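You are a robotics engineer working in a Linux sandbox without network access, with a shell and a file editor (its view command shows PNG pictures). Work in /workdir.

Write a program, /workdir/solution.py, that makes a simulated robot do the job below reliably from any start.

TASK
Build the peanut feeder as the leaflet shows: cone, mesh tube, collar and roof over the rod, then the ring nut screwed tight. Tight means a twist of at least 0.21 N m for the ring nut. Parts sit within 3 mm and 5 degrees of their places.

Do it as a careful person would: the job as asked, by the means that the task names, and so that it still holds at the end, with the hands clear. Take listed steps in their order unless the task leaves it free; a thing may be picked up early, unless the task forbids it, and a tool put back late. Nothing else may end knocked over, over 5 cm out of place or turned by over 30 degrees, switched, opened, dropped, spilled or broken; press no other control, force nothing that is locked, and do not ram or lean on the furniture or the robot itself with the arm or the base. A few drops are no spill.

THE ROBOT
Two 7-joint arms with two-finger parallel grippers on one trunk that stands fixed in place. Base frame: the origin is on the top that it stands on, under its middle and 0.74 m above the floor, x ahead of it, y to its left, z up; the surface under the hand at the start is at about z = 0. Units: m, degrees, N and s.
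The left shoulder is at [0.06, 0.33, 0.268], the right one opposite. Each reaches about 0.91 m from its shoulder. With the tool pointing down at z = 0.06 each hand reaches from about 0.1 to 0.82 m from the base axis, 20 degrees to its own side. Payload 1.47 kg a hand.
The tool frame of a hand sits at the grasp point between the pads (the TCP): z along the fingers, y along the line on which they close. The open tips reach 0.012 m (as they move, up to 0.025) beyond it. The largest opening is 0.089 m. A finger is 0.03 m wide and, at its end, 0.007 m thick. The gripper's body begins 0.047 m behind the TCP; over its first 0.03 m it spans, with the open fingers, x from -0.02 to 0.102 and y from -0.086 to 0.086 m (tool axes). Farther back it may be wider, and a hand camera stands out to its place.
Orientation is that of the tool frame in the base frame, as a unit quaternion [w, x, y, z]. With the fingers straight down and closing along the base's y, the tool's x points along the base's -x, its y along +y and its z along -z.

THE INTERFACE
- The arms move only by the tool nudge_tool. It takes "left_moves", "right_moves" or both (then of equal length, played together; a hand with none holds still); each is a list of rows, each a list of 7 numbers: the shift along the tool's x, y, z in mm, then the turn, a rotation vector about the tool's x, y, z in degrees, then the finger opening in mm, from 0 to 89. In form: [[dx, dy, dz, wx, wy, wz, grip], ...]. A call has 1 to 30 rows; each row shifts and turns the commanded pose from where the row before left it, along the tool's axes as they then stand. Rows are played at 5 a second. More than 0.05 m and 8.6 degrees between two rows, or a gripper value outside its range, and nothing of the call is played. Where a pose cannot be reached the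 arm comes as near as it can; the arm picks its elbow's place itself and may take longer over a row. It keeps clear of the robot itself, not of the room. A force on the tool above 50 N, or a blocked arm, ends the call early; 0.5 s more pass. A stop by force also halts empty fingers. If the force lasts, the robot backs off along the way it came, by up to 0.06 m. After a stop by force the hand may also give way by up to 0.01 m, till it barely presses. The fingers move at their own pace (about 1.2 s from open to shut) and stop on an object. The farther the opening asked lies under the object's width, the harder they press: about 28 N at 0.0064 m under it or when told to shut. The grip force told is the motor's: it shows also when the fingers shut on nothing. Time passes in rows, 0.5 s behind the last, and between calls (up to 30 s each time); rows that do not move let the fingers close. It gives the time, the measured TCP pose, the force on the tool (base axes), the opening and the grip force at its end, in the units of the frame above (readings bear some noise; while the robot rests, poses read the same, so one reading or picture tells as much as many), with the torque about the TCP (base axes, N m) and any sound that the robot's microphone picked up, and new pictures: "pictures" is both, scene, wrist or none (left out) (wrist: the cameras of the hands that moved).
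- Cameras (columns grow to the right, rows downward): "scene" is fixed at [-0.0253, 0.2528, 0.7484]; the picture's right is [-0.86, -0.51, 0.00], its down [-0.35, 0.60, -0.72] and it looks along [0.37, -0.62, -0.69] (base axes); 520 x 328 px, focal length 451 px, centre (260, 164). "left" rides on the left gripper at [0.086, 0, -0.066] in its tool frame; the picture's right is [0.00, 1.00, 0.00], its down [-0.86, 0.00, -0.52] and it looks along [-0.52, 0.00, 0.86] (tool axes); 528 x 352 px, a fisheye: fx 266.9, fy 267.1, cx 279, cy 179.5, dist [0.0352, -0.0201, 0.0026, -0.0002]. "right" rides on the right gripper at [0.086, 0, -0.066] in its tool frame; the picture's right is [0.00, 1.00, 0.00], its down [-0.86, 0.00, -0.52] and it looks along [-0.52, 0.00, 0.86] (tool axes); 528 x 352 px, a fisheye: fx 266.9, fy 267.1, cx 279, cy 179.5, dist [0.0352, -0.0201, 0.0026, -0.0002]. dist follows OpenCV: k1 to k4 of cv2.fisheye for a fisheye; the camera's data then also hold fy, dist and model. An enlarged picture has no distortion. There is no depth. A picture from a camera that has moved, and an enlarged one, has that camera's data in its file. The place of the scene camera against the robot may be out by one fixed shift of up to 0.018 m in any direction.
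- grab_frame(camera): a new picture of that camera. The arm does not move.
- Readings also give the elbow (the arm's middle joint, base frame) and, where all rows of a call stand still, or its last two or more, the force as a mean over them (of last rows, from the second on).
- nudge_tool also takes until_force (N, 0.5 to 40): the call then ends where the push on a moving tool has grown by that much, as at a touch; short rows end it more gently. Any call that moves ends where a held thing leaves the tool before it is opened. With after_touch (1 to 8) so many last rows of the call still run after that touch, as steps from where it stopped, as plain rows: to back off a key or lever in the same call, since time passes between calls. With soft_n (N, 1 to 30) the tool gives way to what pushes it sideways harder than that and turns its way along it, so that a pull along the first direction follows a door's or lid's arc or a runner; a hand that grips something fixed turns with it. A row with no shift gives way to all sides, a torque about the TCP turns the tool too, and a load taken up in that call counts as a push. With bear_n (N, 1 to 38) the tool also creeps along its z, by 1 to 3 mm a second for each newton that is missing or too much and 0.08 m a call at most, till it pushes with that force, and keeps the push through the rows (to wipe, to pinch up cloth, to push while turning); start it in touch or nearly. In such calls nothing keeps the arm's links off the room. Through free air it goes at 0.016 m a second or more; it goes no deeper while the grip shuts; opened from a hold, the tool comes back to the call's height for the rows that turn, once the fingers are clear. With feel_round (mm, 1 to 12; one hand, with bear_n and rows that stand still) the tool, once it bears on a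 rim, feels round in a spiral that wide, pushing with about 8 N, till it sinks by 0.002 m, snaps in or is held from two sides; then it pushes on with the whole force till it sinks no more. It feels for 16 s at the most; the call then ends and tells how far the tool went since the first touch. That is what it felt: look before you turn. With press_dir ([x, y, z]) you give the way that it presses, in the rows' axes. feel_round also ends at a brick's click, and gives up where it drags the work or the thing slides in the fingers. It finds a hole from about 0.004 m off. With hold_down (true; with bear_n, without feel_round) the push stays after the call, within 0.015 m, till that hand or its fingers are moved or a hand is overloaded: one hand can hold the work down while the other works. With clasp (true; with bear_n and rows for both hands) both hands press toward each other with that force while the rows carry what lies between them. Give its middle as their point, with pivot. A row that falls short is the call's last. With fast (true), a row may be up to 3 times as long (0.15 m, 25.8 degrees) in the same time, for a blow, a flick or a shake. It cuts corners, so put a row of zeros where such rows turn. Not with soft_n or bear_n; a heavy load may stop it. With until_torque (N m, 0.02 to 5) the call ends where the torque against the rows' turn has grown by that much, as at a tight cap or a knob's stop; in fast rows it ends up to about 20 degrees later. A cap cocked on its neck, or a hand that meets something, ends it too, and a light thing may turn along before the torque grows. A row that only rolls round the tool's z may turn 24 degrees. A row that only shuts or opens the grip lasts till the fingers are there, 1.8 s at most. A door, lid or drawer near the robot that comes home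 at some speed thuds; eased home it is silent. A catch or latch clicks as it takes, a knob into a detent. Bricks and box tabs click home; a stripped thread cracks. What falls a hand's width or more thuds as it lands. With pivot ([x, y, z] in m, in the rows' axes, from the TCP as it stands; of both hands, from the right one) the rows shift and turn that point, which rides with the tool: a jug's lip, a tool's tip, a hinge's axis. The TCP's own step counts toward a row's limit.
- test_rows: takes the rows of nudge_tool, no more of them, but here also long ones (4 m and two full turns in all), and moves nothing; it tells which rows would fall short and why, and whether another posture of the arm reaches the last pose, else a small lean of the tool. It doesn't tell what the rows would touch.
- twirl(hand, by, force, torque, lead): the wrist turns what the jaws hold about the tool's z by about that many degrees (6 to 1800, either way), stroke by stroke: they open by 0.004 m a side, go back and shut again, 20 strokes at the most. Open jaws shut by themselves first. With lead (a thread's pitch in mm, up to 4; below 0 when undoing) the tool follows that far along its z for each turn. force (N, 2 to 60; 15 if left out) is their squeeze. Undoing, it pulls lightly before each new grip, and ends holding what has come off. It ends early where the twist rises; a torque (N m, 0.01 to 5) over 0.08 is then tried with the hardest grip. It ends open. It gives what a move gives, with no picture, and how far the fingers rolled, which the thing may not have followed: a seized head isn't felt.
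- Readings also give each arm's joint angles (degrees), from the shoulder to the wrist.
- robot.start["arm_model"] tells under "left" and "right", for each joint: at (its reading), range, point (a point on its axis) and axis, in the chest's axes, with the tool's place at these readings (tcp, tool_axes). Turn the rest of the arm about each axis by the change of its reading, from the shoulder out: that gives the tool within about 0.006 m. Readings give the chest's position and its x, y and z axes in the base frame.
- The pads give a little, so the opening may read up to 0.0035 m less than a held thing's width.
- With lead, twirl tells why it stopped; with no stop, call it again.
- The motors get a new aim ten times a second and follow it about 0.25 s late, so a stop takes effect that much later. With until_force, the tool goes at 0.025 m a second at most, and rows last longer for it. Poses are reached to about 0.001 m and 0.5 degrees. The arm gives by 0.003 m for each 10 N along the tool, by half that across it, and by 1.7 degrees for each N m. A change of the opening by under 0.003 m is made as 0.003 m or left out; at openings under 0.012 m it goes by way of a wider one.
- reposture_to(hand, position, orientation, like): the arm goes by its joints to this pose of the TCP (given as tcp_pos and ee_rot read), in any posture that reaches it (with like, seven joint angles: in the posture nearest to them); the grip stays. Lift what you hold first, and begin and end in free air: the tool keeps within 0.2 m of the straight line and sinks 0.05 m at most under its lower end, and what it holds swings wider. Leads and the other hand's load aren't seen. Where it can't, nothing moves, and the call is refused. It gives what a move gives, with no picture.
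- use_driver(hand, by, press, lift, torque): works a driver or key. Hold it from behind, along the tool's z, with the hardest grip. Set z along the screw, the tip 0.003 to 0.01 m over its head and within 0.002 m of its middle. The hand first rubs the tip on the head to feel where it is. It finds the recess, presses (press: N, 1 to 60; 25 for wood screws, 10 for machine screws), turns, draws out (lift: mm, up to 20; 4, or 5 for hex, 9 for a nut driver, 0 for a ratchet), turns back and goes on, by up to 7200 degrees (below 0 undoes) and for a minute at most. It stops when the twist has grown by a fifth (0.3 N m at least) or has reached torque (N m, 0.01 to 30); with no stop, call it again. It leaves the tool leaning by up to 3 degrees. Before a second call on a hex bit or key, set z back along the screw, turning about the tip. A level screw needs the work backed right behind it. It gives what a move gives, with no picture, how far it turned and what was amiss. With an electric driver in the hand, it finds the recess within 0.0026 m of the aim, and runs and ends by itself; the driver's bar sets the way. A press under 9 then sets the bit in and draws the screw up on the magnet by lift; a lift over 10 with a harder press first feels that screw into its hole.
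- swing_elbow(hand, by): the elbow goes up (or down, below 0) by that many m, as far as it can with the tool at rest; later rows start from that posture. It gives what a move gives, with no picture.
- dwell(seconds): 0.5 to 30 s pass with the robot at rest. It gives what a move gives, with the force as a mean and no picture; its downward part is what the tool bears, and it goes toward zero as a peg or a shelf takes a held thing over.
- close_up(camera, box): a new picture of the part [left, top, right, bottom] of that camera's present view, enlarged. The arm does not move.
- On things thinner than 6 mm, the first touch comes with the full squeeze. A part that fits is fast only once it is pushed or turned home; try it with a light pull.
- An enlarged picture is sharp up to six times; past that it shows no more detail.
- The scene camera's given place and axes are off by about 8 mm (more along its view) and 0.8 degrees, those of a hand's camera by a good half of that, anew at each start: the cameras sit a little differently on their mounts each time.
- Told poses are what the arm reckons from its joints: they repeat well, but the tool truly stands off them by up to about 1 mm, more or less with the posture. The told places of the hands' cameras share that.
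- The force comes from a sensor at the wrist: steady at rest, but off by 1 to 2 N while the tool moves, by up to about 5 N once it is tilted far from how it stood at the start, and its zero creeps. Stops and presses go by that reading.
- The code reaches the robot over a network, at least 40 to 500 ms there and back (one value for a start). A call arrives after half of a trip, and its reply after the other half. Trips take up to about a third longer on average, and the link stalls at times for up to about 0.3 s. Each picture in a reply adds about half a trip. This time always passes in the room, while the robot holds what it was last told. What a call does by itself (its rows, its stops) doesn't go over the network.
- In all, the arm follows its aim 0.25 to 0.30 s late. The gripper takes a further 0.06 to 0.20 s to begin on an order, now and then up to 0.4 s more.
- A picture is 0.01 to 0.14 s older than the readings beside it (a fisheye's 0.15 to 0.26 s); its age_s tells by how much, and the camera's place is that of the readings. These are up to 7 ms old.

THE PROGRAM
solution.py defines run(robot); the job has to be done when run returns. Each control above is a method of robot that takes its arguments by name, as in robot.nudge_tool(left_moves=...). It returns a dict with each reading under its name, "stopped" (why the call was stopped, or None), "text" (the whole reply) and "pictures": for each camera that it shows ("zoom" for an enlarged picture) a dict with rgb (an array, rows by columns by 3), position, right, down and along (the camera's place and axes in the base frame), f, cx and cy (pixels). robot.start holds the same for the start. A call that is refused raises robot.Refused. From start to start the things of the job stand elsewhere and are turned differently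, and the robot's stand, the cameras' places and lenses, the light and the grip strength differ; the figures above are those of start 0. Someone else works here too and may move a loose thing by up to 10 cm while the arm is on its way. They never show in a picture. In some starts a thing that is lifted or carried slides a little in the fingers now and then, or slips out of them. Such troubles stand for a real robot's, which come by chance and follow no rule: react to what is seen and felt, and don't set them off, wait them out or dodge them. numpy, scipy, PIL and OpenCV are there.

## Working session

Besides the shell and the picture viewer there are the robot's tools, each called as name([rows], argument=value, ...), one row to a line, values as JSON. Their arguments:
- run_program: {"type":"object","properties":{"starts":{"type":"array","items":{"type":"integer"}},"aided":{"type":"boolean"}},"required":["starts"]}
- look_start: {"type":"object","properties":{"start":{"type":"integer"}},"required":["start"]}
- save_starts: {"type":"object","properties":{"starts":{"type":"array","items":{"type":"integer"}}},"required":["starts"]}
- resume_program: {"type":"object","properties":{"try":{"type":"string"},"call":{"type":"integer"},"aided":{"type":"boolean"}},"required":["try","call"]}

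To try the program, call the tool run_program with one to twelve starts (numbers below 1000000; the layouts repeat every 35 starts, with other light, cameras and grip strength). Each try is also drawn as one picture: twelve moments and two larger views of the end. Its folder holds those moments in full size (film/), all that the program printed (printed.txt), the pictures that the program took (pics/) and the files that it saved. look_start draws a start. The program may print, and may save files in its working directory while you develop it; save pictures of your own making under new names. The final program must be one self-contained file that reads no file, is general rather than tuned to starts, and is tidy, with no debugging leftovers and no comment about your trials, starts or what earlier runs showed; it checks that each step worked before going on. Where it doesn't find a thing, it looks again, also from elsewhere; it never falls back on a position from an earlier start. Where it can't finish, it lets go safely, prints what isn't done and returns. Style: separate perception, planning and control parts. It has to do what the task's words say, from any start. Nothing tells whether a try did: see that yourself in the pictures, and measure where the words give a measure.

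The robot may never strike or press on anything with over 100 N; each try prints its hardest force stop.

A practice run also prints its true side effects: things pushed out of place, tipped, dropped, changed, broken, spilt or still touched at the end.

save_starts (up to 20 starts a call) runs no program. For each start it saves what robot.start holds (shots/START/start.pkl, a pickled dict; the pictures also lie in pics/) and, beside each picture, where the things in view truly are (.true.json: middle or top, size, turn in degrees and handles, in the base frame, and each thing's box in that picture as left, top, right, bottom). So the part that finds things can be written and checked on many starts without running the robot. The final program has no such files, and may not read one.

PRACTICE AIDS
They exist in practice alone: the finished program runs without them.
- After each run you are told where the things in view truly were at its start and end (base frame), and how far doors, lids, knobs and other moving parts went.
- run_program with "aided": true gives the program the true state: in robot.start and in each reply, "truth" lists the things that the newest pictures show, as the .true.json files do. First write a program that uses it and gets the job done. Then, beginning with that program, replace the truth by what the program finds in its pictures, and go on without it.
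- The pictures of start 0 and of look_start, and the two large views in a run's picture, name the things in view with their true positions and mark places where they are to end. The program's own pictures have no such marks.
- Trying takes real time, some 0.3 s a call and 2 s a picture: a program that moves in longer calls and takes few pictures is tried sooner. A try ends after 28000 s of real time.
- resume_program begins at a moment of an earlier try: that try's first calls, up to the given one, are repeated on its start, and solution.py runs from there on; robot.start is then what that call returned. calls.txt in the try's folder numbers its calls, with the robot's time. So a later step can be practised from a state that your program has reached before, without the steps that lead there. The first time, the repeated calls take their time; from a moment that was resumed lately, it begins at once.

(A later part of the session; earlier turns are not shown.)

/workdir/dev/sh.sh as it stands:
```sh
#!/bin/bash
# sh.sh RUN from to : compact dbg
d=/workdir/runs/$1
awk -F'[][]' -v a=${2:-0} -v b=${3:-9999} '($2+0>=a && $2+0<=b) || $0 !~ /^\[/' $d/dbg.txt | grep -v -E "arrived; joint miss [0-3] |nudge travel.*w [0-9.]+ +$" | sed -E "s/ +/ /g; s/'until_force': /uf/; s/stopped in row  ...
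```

run_program(starts=[3,8,1,10,22,12], aided=true)

```text
start 3: the program ran to its end; ended at 664 s after 292 calls; force stops 0; side effects: none; picture: runs/025_start3/film.png
truly, at the start (base frame, m): feeder dish middle [0.183, -0.182, 0.079], turned -94.0 degrees; feeder cone middle [0.383, -0.266, 0.017], turned 6.0 degrees; mesh tube middle [0.342, -0.173, 0.055], turned -157.0 degrees; tube collar middle [0.342, -0.579, 0.012], turned 64.0 degrees; feeder roof middle [0.423, -0.398, 0.018], turned 61.0 degrees; ring nut middle [0.253, -0.571, 0.007], turned 8.0 degrees; peanut feeder leaflet middle [0.635, -0.188, 0.133], turned -92.0 degrees
truly, at the end (base frame, m): feeder dish middle [0.184, -0.183, 0.079], turned -94.0 degrees; feeder cone middle [0.184, -0.182, 0.021], turned 28.0 degrees; mesh tube middle [0.183, -0.183, 0.059], turned -65.0 degrees; tube collar middle [0.184, -0.183, 0.118], turned 56.0 degrees; feeder roof middle [0.183, -0.183, 0.132], turned 0.0 degrees; ring nut middle [0.263, 0.088, 0.014], turned 87.0 degrees; bending pin middle [0.315, 0.458, 0.028], turned -90.0 degrees; brass roller middle [0.385, 0.486, 0.028], turned -90.0 degrees; bending pin middle [0.315, 0.508, 0.028], turned -90.0 degrees; brass roller middle [0.45, 0.486, 0.028], turned -90.0 degrees; bending jig leaflet middle [0.639, 0.35, 0.133], turned -90.0 degrees; wire guide middle [0.36, 0.605, 0.025], turned -90.0 degrees; bow former middle [0.435, 0.61, 0.028], turned -90.0 degrees
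Trying again to put on the cone: the cone slipped out of the fingers.
Trying again to put on the ring nut: the rod does not show where it should.
Trying again to put on the ring nut: the rod does not show where it should.
Trying again to put on the ring nut: the ring nut slipped out of the fingers.
Trying again to put on the ring nut: the rod does not show where it should.
Trying again to put on the ring nut: the ring nut slipped out of the fingers.
Trying again to put on the ring nut: the fingers missed the ring nut.
Trying again to put on the ring nut: the ring nut is not where it was.
Trying again to put on the ring nut: the ring nut is not where it was.
Trying again to put on the ring nut: the ring nut is not where it was.
Trying again to put on the ring nut: the ring nut is not where it was.
Trying again to put on the ring nut: the ring nut is not where it was.
Trying again to put on the ring nut: the ring nut is not where it was.
Stopped: could not put on the ring nut. Not done: put on the ring nut, tighten the nut.

start 8: the program ran to its end; ended at 176 s after 78 calls; force stops 0; side effects: pf tube is still touched; picture: runs/025_start8/film.png
truly, at the start (base frame, m): feeder dish middle [0.382, -0.354, 0.079], turned -53.0 degrees; feeder cone middle [0.133, -0.081, 0.017], turned 33.0 degrees; mesh tube middle [0.34, -0.163, 0.055], turned -151.0 degrees; tube collar middle [0.193, -0.516, 0.012], turned 90.0 degrees; feeder roof middle [0.353, -0.584, 0.018], turned 163.0 degrees; ring nut middle [0.454, -0.707, 0.007], turned 50.0 degrees; peanut feeder leaflet middle [0.609, -0.32, 0.133], turned -88.0 degrees; bending jig leaflet middle [0.639, 0.25, 0.133], turned -90.0 degrees
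truly, at the end (base frame, m): feeder dish middle [0.383, -0.357, 0.079], turned -53.0 degrees; feeder cone middle [0.383, -0.357, 0.021], turned -95.0 degrees; mesh tube middle [0.339, -0.201, 0.215], turned -166.0 degrees; tube collar middle [0.193, -0.516, 0.012], turned 90.0 degrees; feeder roof middle [0.353, -0.584, 0.018], turned 163.0 degrees; ring nut middle [0.454, -0.707, 0.007], turned 50.0 degrees; peanut feeder leaflet middle [0.609, -0.32, 0.133], turned -88.0 degrees; bending pin middle [0.315, 0.358, 0.028], turned -90.0 degrees; brass roller middle [0.385, 0.386, 0.028], turned -90.0 degrees; brass roller middle [0.45, 0.386, 0.028], turned -90.0 degrees; bow former middle [0.435, 0.51, 0.028], turned -90.0 degrees; bending jig leaflet middle [0.639, 0.25, 0.133], turned -90.0 degrees
Trying again to put on the mesh tube: the mesh tube slipped out of the fingers.
1108, in play
    for step in range(1, int(steps.max()) + 1):
                             ~~~~~~~~~^^
    return umr_maximum(a, axis, None, out, keepdims, initial, where)
ValueError: zero-size array to reduction operation maximum which has no identity

start 1: the program ran to its end; ended at 644 s after 348 calls; force stops 0; side effects: none; picture: runs/025_start1/film.png
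truly, at the start (base frame, m): feeder dish middle [0.298, -0.292, 0.079], turned -55.0 degrees; feeder cone middle [0.292, -0.075, 0.017], turned 49.0 degrees; mesh tube middle [0.142, -0.151, 0.055], turned 20.0 degrees; tube collar middle [0.073, -0.434, 0.012], turned -168.0 degrees; feeder roof middle [0.469, -0.511, 0.018], turned 169.0 degrees; ring nut middle [0.443, -0.356, 0.007], turned -176.0 degrees; peanut feeder leaflet middle [0.629, -0.206, 0.133], turned -94.0 degrees
truly, at the end (base frame, m): feeder dish middle [0.299, -0.294, 0.079], turned -159.0 degrees; feeder cone middle [0.299, -0.294, 0.021], turned -67.0 degrees; mesh tube middle [0.299, -0.294, 0.059], turned -144.0 degrees; tube collar middle [0.299, -0.294, 0.118], turned 44.0 degrees; feeder roof middle [0.299, -0.294, 0.132], turned -71.0 degrees; ring nut middle [0.299, -0.294, 0.17], turned 14.0 degrees; bending pin middle [0.315, 0.458, 0.028], turned -90.0 degrees; brass roller middle [0.385, 0.486, 0.028], turned -90.0 degrees; bending pin middle [0.315, 0.508, 0.028], turned -90.0 degrees; brass roller middle [0.45, 0.486, 0.028], turned -90.0 degrees; bending jig leaflet middle [0.639, 0.35, 0.133], turned -90.0 degrees; wire guide middle [0.36, 0.605, 0.025], turned -90.0 degrees; stop block middle [0.3, 0.605, 0.025], turned -90.0 degrees; peanut feeder leaflet middle [0.629, -0.206, 0.133], turned -94.0 degrees; bow former middle [0.435, 0.61, 0.028], turned -90.0 degrees
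Trying again to put on the ring nut: the ring nut stops +2.9 mm from its seat.
Trying again to put on the ring nut: the ring nut stops +2.6 mm from its seat.
The feeder is built; the nut was tightened with 0.35 N m.

start 10: the program ran to its end; ended at 506 s after 254 calls; force stops 0; side effects: none; picture: runs/025_start10/film.png
truly, at the start (base frame, m): feeder dish middle [0.391, -0.22, 0.079], turned -4.0 degrees; feeder cone middle [0.22, -0.138, 0.017], turned 144.0 degrees; mesh tube middle [0.426, -0.077, 0.055], turned 4.0 degrees; tube collar middle [0.241, -0.304, 0.012], turned 40.0 degrees; feeder roof middle [0.379, -0.396, 0.018], turned 88.0 degrees; ring nut middle [0.241, -0.497, 0.007], turned 9.0 degrees; peanut feeder leaflet middle [0.625, -0.251, 0.133], turned -91.0 degrees
truly, at the end (base frame, m): feeder dish middle [0.393, -0.222, 0.079], turned -73.0 degrees; feeder cone middle [0.393, -0.222, 0.021], turned -44.0 degrees; mesh tube middle [0.393, -0.223, 0.059], turned -140.0 degrees; tube collar middle [0.394, -0.222, 0.118], turned 152.0 degrees; feeder roof middle [0.394, -0.222, 0.132], turned -161.0 degrees; ring nut middle [0.393, -0.222, 0.17], turned -102.0 degrees; brass roller middle [0.385, 0.486, 0.028], turned -90.0 degrees; brass roller middle [0.45, 0.486, 0.028], turned -90.0 degrees; peanut feeder leaflet middle [0.625, -0.251, 0.133], turned -91.0 degrees; bending jig leaflet middle [0.639, 0.35, 0.133], turned -90.0 degrees; bow former middle [0.435, 0.61, 0.028], turned -90.0 degrees
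The feeder is built; the nut was tightened with 0.33 N m.

start 22: the program ran to its end; ended at 518 s after 230 calls; force stops 0; side effects: none; picture: runs/025_start22/film.png
truly, at the start (base frame, m): feeder dish middle [0.188, -0.229, 0.079], turned 88.0 degrees; feeder cone middle [0.146, 0.026, 0.017], turned 166.0 degrees; mesh tube middle [0.23, -0.018, 0.055], turned 65.0 degrees; tube collar middle [0.42, -0.115, 0.012], turned 1.0 degrees; feeder roof middle [0.386, -0.282, 0.018], turned 1.0 degrees; ring nut middle [0.165, -0.382, 0.007], turned -149.0 degrees; peanut feeder leaflet middle [0.599, -0.05, 0.133], turned -90.0 degrees
truly, at the end (base frame, m): feeder dish middle [0.186, -0.227, 0.079], turned 87.0 degrees; feeder cone middle [0.187, -0.228, 0.021], turned 53.0 degrees; mesh tube middle [0.187, -0.227, 0.059], turned 63.0 degrees; tube collar middle [0.187, -0.227, 0.118], turned -59.0 degrees; feeder roof middle [0.186, -0.227, 0.132], turned -5.0 degrees; ring nut middle [0.186, -0.227, 0.174], turned -39.0 degrees; bending jig leaflet middle [0.589, 0.5, 0.133], turned -90.0 degrees; bending pin middle [0.265, 0.608, 0.028], turned -90.0 degrees
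Trying again to put on the mesh tube: the mesh tube does not show in the hand as it should.
Trying again to put on the roof: the roof slipped out of the fingers.
Trying again to tighten the nut: no safe way for the arm.
Trying again to tighten the nut: no safe way for the arm.
Trying again to tighten the nut: no safe way for the arm.
Trying again to tighten the nut: no safe way for the arm.
Trying again to tighten the nut: no safe way for the arm.
Trying again to tighten the nut: no safe way for the arm.
Trying again to tighten the nut: no safe way for the arm.
Trying again to tighten the nut: no safe way for the arm.
Trying again to tighten the nut: no safe way for the arm.
Trying again to tighten the nut: no safe way for the arm.
Trying again to tighten the nut: no safe way for the arm.
Trying again to tighten the nut: no safe way for the arm.
Stopped: could not tighten the nut. Not done: tighten the nut.

start 12: the program ran to its end; ended at 632 s after 308 calls; force stops 0; side effects: none; picture: runs/025_start12/film.png
truly, at the start (base frame, m): feeder dish middle [0.295, -0.16, 0.079], turned -155.0 degrees; feeder cone middle [0.534, 0.125, 0.017], turned 123.0 degrees; mesh tube middle [0.222, -0.002, 0.055], turned -141.0 degrees; tube collar middle [0.241, -0.404, 0.012], turned -36.0 degrees; feeder roof middle [0.373, -0.375, 0.018], turned 85.0 degrees; ring nut middle [0.223, -0.316, 0.007], turned -114.0 degrees; peanut feeder leaflet middle [0.564, -0.159, 0.133], turned -87.0 degrees
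truly, at the end (base frame, m): feeder dish middle [0.296, -0.159, 0.079], turned -172.0 degrees; feeder cone middle [0.296, -0.159, 0.021], turned -68.0 degrees; mesh tube middle [0.296, -0.158, 0.059], turned -83.0 degrees; tube collar middle [0.296, -0.159, 0.118], turned -116.0 degrees; feeder roof middle [0.296, -0.159, 0.132], turned 23.0 degrees; ring nut middle [0.296, -0.159, 0.17], turned -75.0 degrees; bending pin middle [0.315, 0.558, 0.028], turned -90.0 degrees; peanut feeder leaflet middle [0.564, -0.159, 0.133], turned -87.0 degrees; bending jig leaflet middle [0.639, 0.45, 0.133], turned -90.0 degrees; brass roller middle [0.385, 0.586, 0.028], turned -90.0 degrees; brass roller middle [0.45, 0.586, 0.028], turned -90.0 degrees
Trying again to put on the ring nut: no safe way for the arm.
The feeder is built; the nut was tightened with 0.33 N m.
```

```bash
cd /workdir; cp -r src dev/src_025; bash dev/sh.sh 025_start8 62 80 150 | tail -42 | cut -c1-150; echo; bash dev/sh.sh 025_start3 140 300 140 | grep -E "PRINT|measure_over|route|lay_aside|set_fingers" | head -70
```

```text
[78] rise<pick<fetch 11 t 175.7 p [350.3,-244.8,226.7] F [0.3,-0.1,-0.4] Tz -0.02 w 55.5 
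[78] Traceback (most recent call last):
 File "solution.py",line 2112,in run
 try: _run(_Logged(robot))
 ~~~~^^^^^^^^^^^^^^^^
 File "solution.py",line 2051,in run
 job.work(to_do)
 ~~~~~~~~^^^^^^^
 File "solution.py",line 2030,in work
 self.persist(lambda: self.add(part),to_do[0])
 ~~~~~~~~~~~~^^^^^^^^^^^^^^^^^^^^^^^^^^^^^^^^^^
 File "solution.py",line 1964,in persist
 return step()
 File "solution.py",line 2030,in <lambda>
 self.persist(lambda: self.add(part),to_do[0])
 ~~~~~~~~^^^^^^
 File "solution.py",line 2006,in add
 self.mover.thread()
 ~~~~~~~~~~~~~~~~~^^
 File "solution.py",line 1794,in thread
 self.view_feeder(*(stretches[np.argmin(costs),0,3:5] if part is not NUT else (hand.pose[3],0)))
 ~~~~~~~~~~~~~~~~^^^^^^^^^^^^^^^^^^^^^^^^^^^^^^^^^^^^^^^^^^^^^^^^^^^^^^^^^^^^^^^^^^^^^^^^^^^^^^^^^^
 File "solution.py",line 1717,in view_feeder
 self.view(self.room.places[DISH].outer(self.room.stack[-1][1] / 2 * UP),yaw,lean,0.33)
 ~~~~~~~~~^^^^^^^^^^^^^^^^^^^^^^^^^^^^^^^^^^^^^^^^^^^^^^^^^^^^^^^^^^^^^^^^^^^^^^^^^^^^^^^^
 File "solution.py",line 1714,in view
 self.travel(*viewpoints(self.planner,self.scout.eyes.in_hand,self.hand.load,point,yaw,lean,distance,above_axis))
 ~~~~~~~~~~^^^^^^^^^^^^^^^^^^^^^^^^^^^^^^^^^^^^^^^^^^^^^^^^^^^^^^^^^^^^^^^^^^^^^^^^^^^^^^^^^^^^^^^^^^^^^^^
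 File "solution.py",line 1396,in viewpoints
 return poses[high,None],costs[high] + planner.rate(poses[high,None],load)
 ~~~~~~~~~~~~^^^^^^^^^^^^^^^^^^^^^^^^^
 File "solution.py",line 1125,in rate
 costs = tightness(self.play(q,stretches,load,touching)[1])
 ~~~~~~~~~^^^^^^^^^^^^^^^^^^^^^^^^^^^^^^
 File "solution.py",line 1108,in play
 for step in range(1,int(steps.max()) + 1):
 ~~~~~~~~~^^
 return umr_maximum(a,axis,None,out,keepdims,initial,where)
ValueError: zero-size array to reduction operation maximum which has no identity

[78] cpu 35

[145] set_fingers<pick<fetch 1 t 311.7 p [252.7,-572.6,24.5] F [-0.8,-0.2,0.6] Tz 0.02 w 30.0 
[146] route to [185.0,-199.0,362.0,99.0,0.0,0.0] cost 0.6 min 0.6 slack 13 cpu 49
[149] route to [198.0,-174.0,316.0,30.0,104.0,-0.0] cost 1.4 min 1.4 slack 40 cpu 50
[152] fit measure_over_rod ring nut [182.1,-183.7,188.1] match 0.00 err [0.1,-0.7,-0.4] tilt 0.2/1 yaw -59/-60.0
[152] fit measure_over_rod dish [181.5,-184.5,-0.7] match 0.00 err [-2.0,-0.9,-0.7] tilt 0.5/0
[152] PRINT Trying again to put on the ring nut: the rod does not show where it should.
[153] route to [169.0,-191.0,362.0,30.0,0.0,0.0] cost 0.7 min 0.7 slack 42 cpu 51
[156] route to [198.0,-174.0,316.0,30.0,105.0,-0.0] cost 1.5 min 1.5 slack 38 cpu 52
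[159] fit measure_over_rod ring nut [182.3,-183.4,187.5] match 0.26 err [0.5,-1.4,0.0] tilt 0.7/1 yaw -58/-60.0
[159] fit measure_over_rod dish [181.6,-184.4,-0.5] match 0.00 err [-1.9,-1.0,-0.5] tilt 0.5/0
[159] PRINT Trying again to put on the ring nut: the rod does not show where it should.
[160] rise<travel<lay_aside 6 t 345.7 p [198.2,-173.8,316.3] F [0.1,-0.2,0.2] Tz -0.01 w 29.5 
[160] route to [322.0,-486.0,220.0,-195.0,0.0,0.0] cost 1.8 min 1.6 slack 40 cpu 54
[163] lower<lay_aside<add 30 {uf3} t 362.9 p [322.4,-485.8,73.7] F [-0.7,-0.1,-0.2] Tz 0.02 w 29.5 
[164] lower<lay_aside<add 7 {uf3} t 365.0 p [322.4,-485.6,38.2] F [-0.5,-0.3,0.2] Tz 0.01 w 29.5 
[165] lower<lay_aside<add 14 {uf3} t 367.7 p [322.5,-485.7,24.6] F [-0.2,0.1,0.6] Tz 0.01 w 29.5 STOP11 the force on the tool changed by as 
[166] set_fingers<release<lay_aside 1 t 369.0 p [322.5,-485.7,24.6] F [-0.3,-0.1,0.3] Tz 0.01 w 45.2 
[167] rise<lay_aside<add 9 t 371.5 p [322.8,-485.6,193.6] F [-0.4,-0.2,0.0] Tz 0.02 w 45.2 
[167] route to [308.0,-477.0,306.0,-31.0,0.0,0.0] cost 0.0 min 0.0 slack 54 cpu 54
[170] route to [361.0,-503.0,196.0,-23.0,15.0,0.0] cost 0.7 min 0.7 slack 50 cpu 58
[179] set_fingers<pick<fetch 1 t 397.9 p [321.1,-485.4,27.6] F [-0.4,0.2,0.2] Tz 0.02 w 30.0 
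[181] set_fingers<release<check_hold 1 t 401.9 p [320.1,-485.2,197.4] F [-0.6,0.0,0.1] Tz 0.01 w 16.0 
[181] PRINT Trying again to put on the ring nut: the ring nut slipped out of the fingers.
[181] route to [307.0,-477.0,306.0,-31.0,0.0,0.0] cost 0.0 min 0.0 slack 66 cpu 58
[184] route to [264.0,-517.0,195.0,-138.0,-8.0,0.0] cost 1.0 min 1.0 slack 39 cpu 63
[193] set_fingers<pick<fetch 1 t 426.9 p [246.1,-530.6,26.3] F [-0.4,0.0,0.6] Tz 0.02 w 30.0 
[194] route to [194.0,-163.0,313.0,-118.0,0.0,0.0] cost 0.4 min 0.4 slack 32 cpu 64
[197] route to [200.0,-174.0,287.0,-150.0,-112.0,-0.0] cost 0.2 min 0.0 slack 19 cpu 65
[200] fit measure_over_rod ring nut [182.7,-184.7,187.7] match 0.91 err [0.5,1.9,2.2] tilt 1.8/3 yaw -66/115.0
[200] fit measure_over_rod dish [181.2,-184.0,-0.1] match 0.18 err [-2.6,-1.1,-0.1] tilt 0.2/0
[200] PRINT Trying again to put on the ring nut: the rod does not show where it should.
[201] rise<travel<lay_aside 4 t 444.5 p [200.1,-173.5,288.2] F [-0.6,0.0,0.1] Tz 0.04 w 30.0 
[201] route to [202.0,18.0,221.0,75.0,-10.0,0.0] cost 1.3 min 1.3 slack 16 cpu 66
[204] lower<lay_aside<add 30 {uf3} t 460.9 p [201.9,17.8,75.1] F [-0.5,0.2,0.3] Tz 0.0 w 29.5 
[205] lower<lay_aside<add 7 {uf3} t 463.0 p [201.7,17.8,38.9] F [-0.8,0.1,0.2] Tz 0.0 w 29.5 
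[206] lower<lay_aside<add 14 {uf3} t 466.0 p [202.0,18.0,26.2] F [-0.4,0.1,0.7] Tz -0.01 w 29.5 STOP12 the force on the tool changed by as m
[207] set_fingers<release<lay_aside 1 t 467.2 p [202.0,17.9,26.1] F [-0.5,0.0,0.3] Tz 0.0 w 45.2 
[208] rise<lay_aside<add 9 t 469.7 p [201.6,12.2,195.8] F [-0.3,0.2,0.8] Tz 0.0 w 45.2 
[208] route to [194.0,-3.0,306.0,68.0,0.0,0.0] cost 0.0 min 0.0 slack 66 cpu 67
[211] route to [197.0,-8.0,195.0,72.0,-8.0,0.0] cost 1.0 min 1.0 slack 66 cpu 71
[220] set_fingers<pick<fetch 1 t 491.4 p [203.9,17.5,25.8] F [-0.1,-0.1,0.9] Tz 0.01 w 30.0 
[222] set_fingers<release<check_hold 1 t 495.5 p [203.8,17.6,220.5] F [-0.5,0.0,0.1] Tz -0.01 w 16.0 
[222] PRINT Trying again to put on the ring nut: the ring nut slipped out of the fingers.
[222] route to [196.0,-3.0,306.0,67.0,0.0,0.0] cost 0.0 min 0.0 slack 66 cpu 71
[225] route to [259.0,53.0,196.0,86.0,-15.0,0.0] cost 0.4 min 0.4 slack 66 cpu 75
[234] set_fingers<pick<fetch 1 t 518.4 p [261.6,97.0,26.8] F [-0.9,0.3,1.0] Tz -0.03 w 5.6 
[235] set_fingers<pick<fetch 1 t 520.5 p [261.5,97.0,26.8] F [-0.4,-0.1,0.2] Tz -0.01 w 42.8 
[235] PRINT Trying again to put on the ring nut: the fingers missed the ring nut.
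[236] route to [250.0,67.0,247.0,64.0,0.0,0.0] cost 0.5 min 0.5 slack 51 cpu 76
[239] route to [217.0,3.0,196.0,239.0,25.0,0.0] cost 13.5 min 13.5 slack 41 cpu 80
[244] PRINT Trying again to put on the ring nut: the ring nut is not where it was.
[245] route to [250.0,67.0,306.0,44.0,0.0,0.0] cost 0.4 min 0.2 slack 45 cpu 80
[250] route to [239.0,91.0,195.0,155.0,8.0,0.0] cost 14.0 min 13.6 slack 41 cpu 85
[254] PRINT Trying again to put on the ring nut: the ring nut is not where it was.
[255] route to [252.0,71.0,306.0,44.0,0.0,0.0] cost 0.4 min 0.4 slack 41 cpu 86
[259] route to [239.0,91.0,195.0,155.0,8.0,0.0] cost 14.0 min 13.7 slack 40 cpu 91
[263] PRINT Trying again to put on the ring nut: the ring nut is not where it was.
[264] route to [253.0,70.0,306.0,44.0,0.0,0.0] cost 0.4 min 0.4 slack 41 cpu 91
[268] route to [239.0,91.0,195.0,155.0,8.0,0.0] cost 14.0 min 13.6 slack 41 cpu 96
[272] PRINT Trying again to put on the ring nut: the ring nut is not where it was.
[273] route to [253.0,71.0,306.0,44.0,0.0,0.0] cost 0.4 min 0.4 slack 41 cpu 97
[277] route to [240.0,91.0,195.0,154.0,8.0,0.0] cost 14.0 min 13.8 slack 40 cpu 102
[281] PRINT Trying again to put on the ring nut: the ring nut is not where it was.
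[282] route to [253.0,70.0,306.0,44.0,0.0,0.0] cost 0.4 min 0.4 slack 41 cpu 102
[286] route to [240.0,91.0,195.0,154.0,8.0,0.0] cost 14.0 min 13.9 slack 41 cpu 107
[290] PRINT Trying again to put on the ring nut: the ring nut is not where it was.
[290] PRINT Stopped: could not put on the ring nut. Not done: put on the ring nut,tighten the nut.
```

```bash
cd /workdir && wc -l src/* && cat src/00_head* src/10_shapes* src/15_parts* src/17_gripper*
```

```text
    96 src/00_head.py
   110 src/10_shapes.py
    56 src/15_parts.py
    44 src/17_gripper.py
   108 src/20_camera.py
   193 src/30_fit.py
    78 src/35_table.py
    95 src/40_search.py
   156 src/50_arm.py
   261 src/55_room.py
   199 src/60_grips.py
   103 src/70_hand.py
    40 src/75_eyes.py
   122 src/77_scout.py
   224 src/80_moves.py
   169 src/90_job.py
  2054 total
"""Build the peanut feeder: cone, mesh tube, collar and roof over the rod, then the ring nut.

The right arm does the work and sees with its own camera; the left arm is parked.
Lengths are in metres and angles in degrees unless a name says otherwise.
"""
import itertools
from dataclasses import dataclass, field

import cv2
import numpy as np
from scipy.spatial.transform import Rotation

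UP = np.array([0.0, 0.0, 1.0])
FISHEYE_FIELD = 1.05


class Trouble(Exception):
    """A step did not work; its caller may look again and retry."""


class NoWay(Trouble):
    """The arm has no safe way to any of the poses asked."""


class Lost(Trouble):
    """A thing is not at the place where it was taken to be."""


class GiveUp(Exception):
    """The job cannot be finished."""


# ----------------------------------------------------------------------------------------------
# Geometry
# ----------------------------------------------------------------------------------------------

def unit(v):
    return v / (np.linalg.norm(v, axis=-1, keepdims=True) + 1e-12)


def wrap(angle, half=180.0):
    return (angle + half) % (2 * half) - half


def heading(angle):
    return np.array([np.cos(np.radians(angle)), np.sin(np.radians(angle)), 0.0])


def bearing(v):
    return np.degrees(np.arctan2(v[..., 1], v[..., 0]))


def turn(vector):
    """Rotation matrix of a rotation vector in degrees."""
    return Rotation.from_rotvec(vector, degrees=True).as_matrix()


def angle_between(a, b):
    return np.degrees(np.arctan2(np.linalg.norm(np.cross(a, b)), np.dot(a, b)))


def ramp(x, low, high):
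    """0 at `low`, 1 at `high`, linear between."""
    return np.clip((x - low) / (high - low), 0.0, 1.0)


def circle(radius, axis, count):
    """Points round the origin, about an axis that is square to x."""
    a = np.linspace(0, 2 * np.pi, count, endpoint=False)
    return radius * (np.outer(np.cos(a), [1, 0, 0]) + np.outer(np.sin(a), np.cross(axis, [1, 0, 0])))


@dataclass
class Frame:
    """A rigid placement: origin and axes."""
    p: np.ndarray
    R: np.ndarray = field(default_factory=lambda: np.eye(3))

    def __matmul__(self, other):
        return Frame(self.outer(other.p), self.R @ other.R)

    def inverse(self):
        return Frame(-self.p @ self.R, self.R.T)

    def outer(self, points):
        return np.asarray(points) @ self.R.T + self.p

    def inner(self, points):
        return (np.asarray(points) - self.p) @ self.R

    def shifted(self, shift):
        return Frame(self.p + shift, self.R)

    @property
    def tilt(self):
        return angle_between(self.R[:, 2], UP)


# ----------------------------------------------------------------------------------------------
# The parts' shapes
# ----------------------------------------------------------------------------------------------

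class Shape:
    """A body of revolution about z with its foot at z = 0, plus rings of round wire.

    `profile` lists (radius, height) from the foot up; a ring is (middle, axis, radius, wire radius).
    `bore` is the radius of the hole in its top. All these are given in millimetres.
    `rests` lists the tilts at which the body can lie on a table, the usual one first.
    """

    def __init__(self, name, material, profile, rings=(), bore=0, rests=(0,)):
        self.name, self.material, self.bore, self.rests = name, material, bore / 1000, rests
        self.profile = np.array(profile, float) / 1000
        self.rings = [(np.array(c) / 1000, np.array(a, float), r / 1000, w / 1000) for c, a, r, w in rings]
        self.radius = max([self.profile[:, 0].max()] + [r + w for _, _, r, w in self.rings])
        self.height = max([self.profile[-1, 1]]
                          + [c[2] + w + r * (1 - a[2]) for c, a, r, w in self.rings])
        self.middle = self.height / 2 * UP
        self.reach = np.hypot(self.radius, self.height / 2)

    def skin(self, margin=0.0, count=24):
        """Points on the body's rims and wires, moved outward by `margin`."""
        points = [circle(r + margin, UP, count) + (z + margin * (2 * z / self.height - 1)) * UP for r, z in self.profile]
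        for middle, axis, radius, wire in self.rings:
            thick = max(wire + margin, 0)
            points += [circle(radius + thick * out, axis, count) + middle + thick * along * axis
                       for out, along in ((1, 0), (0, 1), (0, -1))]
        return np.vstack(points)

    def lying(self, tilt, yaw):
        """The body's place when it rests on the table with its middle above the origin."""
        R = turn(yaw * UP) @ turn([tilt, 0, 0])
        return Frame(-(R @ self.middle) * [1, 1, 0] - (self.skin() @ R[2]).min() * UP, R)

    def distance(self, points):
        """Distance of points from the body, 0 inside."""
        rz = np.stack([np.hypot(points[..., 0], points[..., 1]), points[..., 2]], axis=-1)
        r, z = self.profile.T
        corners = np.vstack([[0, z[0]], self.profile, [0, z[-1]]])
        d = np.full(points.shape[:-1], np.inf)
        for a, b in zip(corners, corners[1:]):
            t = np.clip((rz - a) @ (b - a) / ((b - a) @ (b - a)), 0, 1)
            d = np.minimum(d, np.linalg.norm(rz - a - t[..., None] * (b - a), axis=-1))
        d[rz[..., 0] < np.interp(rz[..., 1], z, r, left=0, right=0)] = 0
        for middle, axis, radius, wire in self.rings:
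            along = (points - middle) @ axis
            across = np.linalg.norm(points - middle - along[..., None] * axis, axis=-1)
            d = np.minimum(d, np.maximum(np.hypot(across - radius, along) - wire, 0))
        return d

    def hides(self, eye, points, beyond=-0.002):
        """Whether the lines of sight from `eye` to `points`, made longer by `beyond`, meet the body."""
        rays = unit(points - eye)
        t = rays @ (self.middle - eye) - self.reach
        end = np.minimum(t + 2 * self.reach, np.linalg.norm(points - eye, axis=-1) + beyond)
        met = np.zeros(len(points), bool)
        going = (np.linalg.norm(np.cross(rays, self.middle - eye), axis=-1) < self.reach) & (t < end)
        for _ in range(80):
            i = np.flatnonzero(going)
            if not len(i):
                break
            d = self.distance(eye + rays[i] * t[i, None])
            met[i] = d < 5e-5
            t[i] += np.maximum(d, 2e-4)
            going[i] = ~met[i] & (t[i] < end[i])
        return met

    def rims(self):
        return [*self.profile, (self.bore, self.height)]

    def shows(self, eye, points):
        """Whether points on the body's edges can be seen from `eye`."""
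        return ~self.hides(eye, points, beyond=-0.0004)

    def outline(self, eye):
        """Points of the edges seen from `eye`, the outward direction at each, and which are on the silhouette."""
        spacing = max(self.radius / 14, 0.001)
        points, tangents = [], []
        for r, z in self.rims():
            rim = circle(r, UP, int(2 * np.pi * r / spacing))
            points.append(rim + z * UP)
            tangents.append(np.cross(UP, rim))
        for (r0, z0), (r1, z1) in zip(self.profile, self.profile[1:]):
            cosine = (r0 + (r1 - r0) / (z1 - z0 + 1e-9) * (eye[2] - z0)) / (np.hypot(*eye[:2]) + 1e-9)
            if z1 > z0 and abs(cosine) < 1:
                for side in (-1, 1):
                    spoke = heading(bearing(eye) + side * np.degrees(np.arccos(cosine)))
                    a, b = r0 * spoke + z0 * UP, r1 * spoke + z1 * UP
                    line = np.linspace(a, b, int(np.linalg.norm(b - a) / spacing) + 3)[1:-1]
                    points.append(line)
                    tangents.append(np.tile(b - a, (len(line), 1)))
        for middle, axis, radius, wire in self.rings:
            core = circle(radius, axis, int(2 * np.pi * radius / spacing))
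            tangent = np.cross(axis, core)
            across = unit(np.cross(tangent, core + middle - eye))
            points += [core + middle + wire * across, core + middle - wire * across]
            tangents += [tangent, tangent]
        points = np.vstack(points)
        across = unit(np.cross(np.vstack(tangents), points - eye))
        ahead = self.hides(eye, points + 2e-4 * across, beyond=1.0)
        behind = self.hides(eye, points - 2e-4 * across, beyond=1.0)
        outer = ahead != behind
        seen = outer | self.shows(eye, points)
        return points[seen], np.where(ahead[:, None], -across, across)[seen], outer[seen]


@dataclass
class Handle:
    """Where the fingers can take a part: between two heights on its axis, where it is `width` wide.

    They close "across" the axis, on both faces of a thin "shell", or from "anywhere" on the whole part.
    """
    span: np.ndarray
    width: float
    kind: str = "across"


class Part(Shape):
    """A shape that goes over the rod, till its foot is at the height `seat`.

    It goes there held by the first of its `handles`, best with the hand leaning by `lean`.
    """

    def __init__(self, *shape, seat, handles, lean, **more):
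        super().__init__(*shape, **more)
        self.seat, self.lean = seat / 1000, lean
        self.handles = [Handle(np.array([low, high]) / 1000, width / 1000, *kind) for low, high, width, *kind in handles]
        self.hold = self.handles[0].span.mean()


class Mesh(Part):
    """A tube that can be seen through, but for a solid band at each end."""
    BAND = 0.007

    def rims(self):
        return itertools.product((self.bore, self.radius), (0, self.BAND, self.height - self.BAND, self.height))

    def shows(self, eye, points):
        spokes, view = points * [1, 1, 0], eye - points
        outside = np.linalg.norm(spokes, axis=1) > (self.bore + self.radius) / 2
        upper = (points[:, 2] + 0.001) % (self.height - self.BAND) > self.BAND / 2
        return (outside == (np.sum(view * spokes, axis=1) > 0)) | (upper == (view[:, 2] > 0))


DISH = Shape("dish", "green", [(46, 0), (54, 14.7)], [((0, 0, 12), (0, 0, 1), 70, 2)])
ROD = Shape("rod", "steel", [(3, 0), (3, 157), (2, 158)])
CONE = Part("cone", "yellow", [(23, 0), (23, 2), (9, 18), (9, 33)], bore=3.5, rests=(0, 113, 180),
            seat=4, handles=[(21, 33, 18), (0, 2, 46), (12, 13, 46, "anywhere")], lean=35)
TUBE = Mesh("mesh tube", "steel", [(27.4, 0), (27.4, 55), (27.4, 110)], bore=25.4, rests=(0, 90),
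            seat=4, handles=[(94, 110, 56)], lean=20)
COLLAR = Part("collar", "black", [(23, 0), (25, 8), (29, 8), (29, 12), (9, 12), (9, 24)], bore=3.5,
              rests=(0, 90, 147, 180), seat=106, handles=[(14, 24, 18), (8, 12, 58), (10, 11, 58, "anywhere")],
              lean=10)
ROOF = Part("roof", "green", [(56, 0), (56, 1.8), (12, 20), (12, 36)], bore=3.5, rests=(0, 142, 180),
            seat=114, handles=[(22, 36, 24), (0, 2, 2.5, "shell")], lean=5)
NUT = Part("ring nut", "brass", [(9, 0), (9, 12)], [((0, 0, 23.5), (0, 1, 0), 12.25, 2.75)], rests=(104, 0),
           seat=154, handles=[(23, 24, 30), (19, 20, 39, "anywhere")], lean=15)
PARTS = (CONE, TUBE, COLLAR, ROOF, NUT)

RING_THICKNESS, RING_WIDTH = 0.0055, 0.03
THREAD_PITCH = 0.001
THREAD_LENGTH = 0.004


# ----------------------------------------------------------------------------------------------
# The gripper's shape, in tool axes
# ----------------------------------------------------------------------------------------------

PAD_HALF_WIDTH = 0.015
PAD_SPHERES = 18


def finger_reach(opening):
    """How far the fingertips stand beyond the grasp point; the fingers swing on an arc."""
    return np.interp(opening, [0.0, 0.018, 0.032, 0.042, 0.056, 0.075, 0.089],
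                     [0.0245, 0.025, 0.0246, 0.0237, 0.0214, 0.0168, 0.012])


def fingertips(opening):
    """The corners of the fingers' ends."""
    return np.array(list(itertools.product((-PAD_HALF_WIDTH, PAD_HALF_WIDTH), (-opening / 2, opening / 2), [finger_reach(opening)])))


def hand_spheres(opening):
    """Spheres (x, y, z, radius) in tool axes that cover the hand; the pads come first."""
    half, tip = opening / 2, finger_reach(opening)
    pads = [(x, side * (half + 0.004), tip - back, 0.004)
            for side in (-1, 1) for x in (-0.011, 0.0, 0.011) for back in (0.004, 0.02, 0.036)]
    links = [(0, side * (half + out), z, r) for side in (-1, 1)
             for out, z, r in ((0.014, tip - 0.042, 0.014), (0.028, -0.05, 0.018))]
    body = [(0, y, -0.068, 0.022) for y in (-0.032, 0, 0.032)]
    body += [(0, -0.018, -0.095, 0.036), (0, 0.018, -0.095, 0.036), (0, 0, -0.13, 0.042),
             (-0.044, 0, -0.095, 0.02), (-0.044, 0, -0.115, 0.02),
             (0.092, 0, -0.087, 0.022), (0.068, 0, -0.112, 0.02)]
    return np.array(pads + links + body)


def finger_boxes(opening, margin):
    """Point clouds of the boxes that cover the fingers."""
    half, tip = opening / 2, finger_reach(opening)
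    for side, (wide, thick, back, front) in itertools.product(
            (-1, 1), ((0.015, 0.0075, -0.045, 0.0), (0.015, 0.014, -0.06, -0.015), (0.019, 0.04, -0.075, -0.036))):
        yield np.array(list(itertools.product(
            np.linspace(-wide - margin, wide + margin, 3),
            side * np.linspace(half - margin, half + thick + margin, 3),
            np.linspace(tip + back, tip + front + margin, 4))))
```

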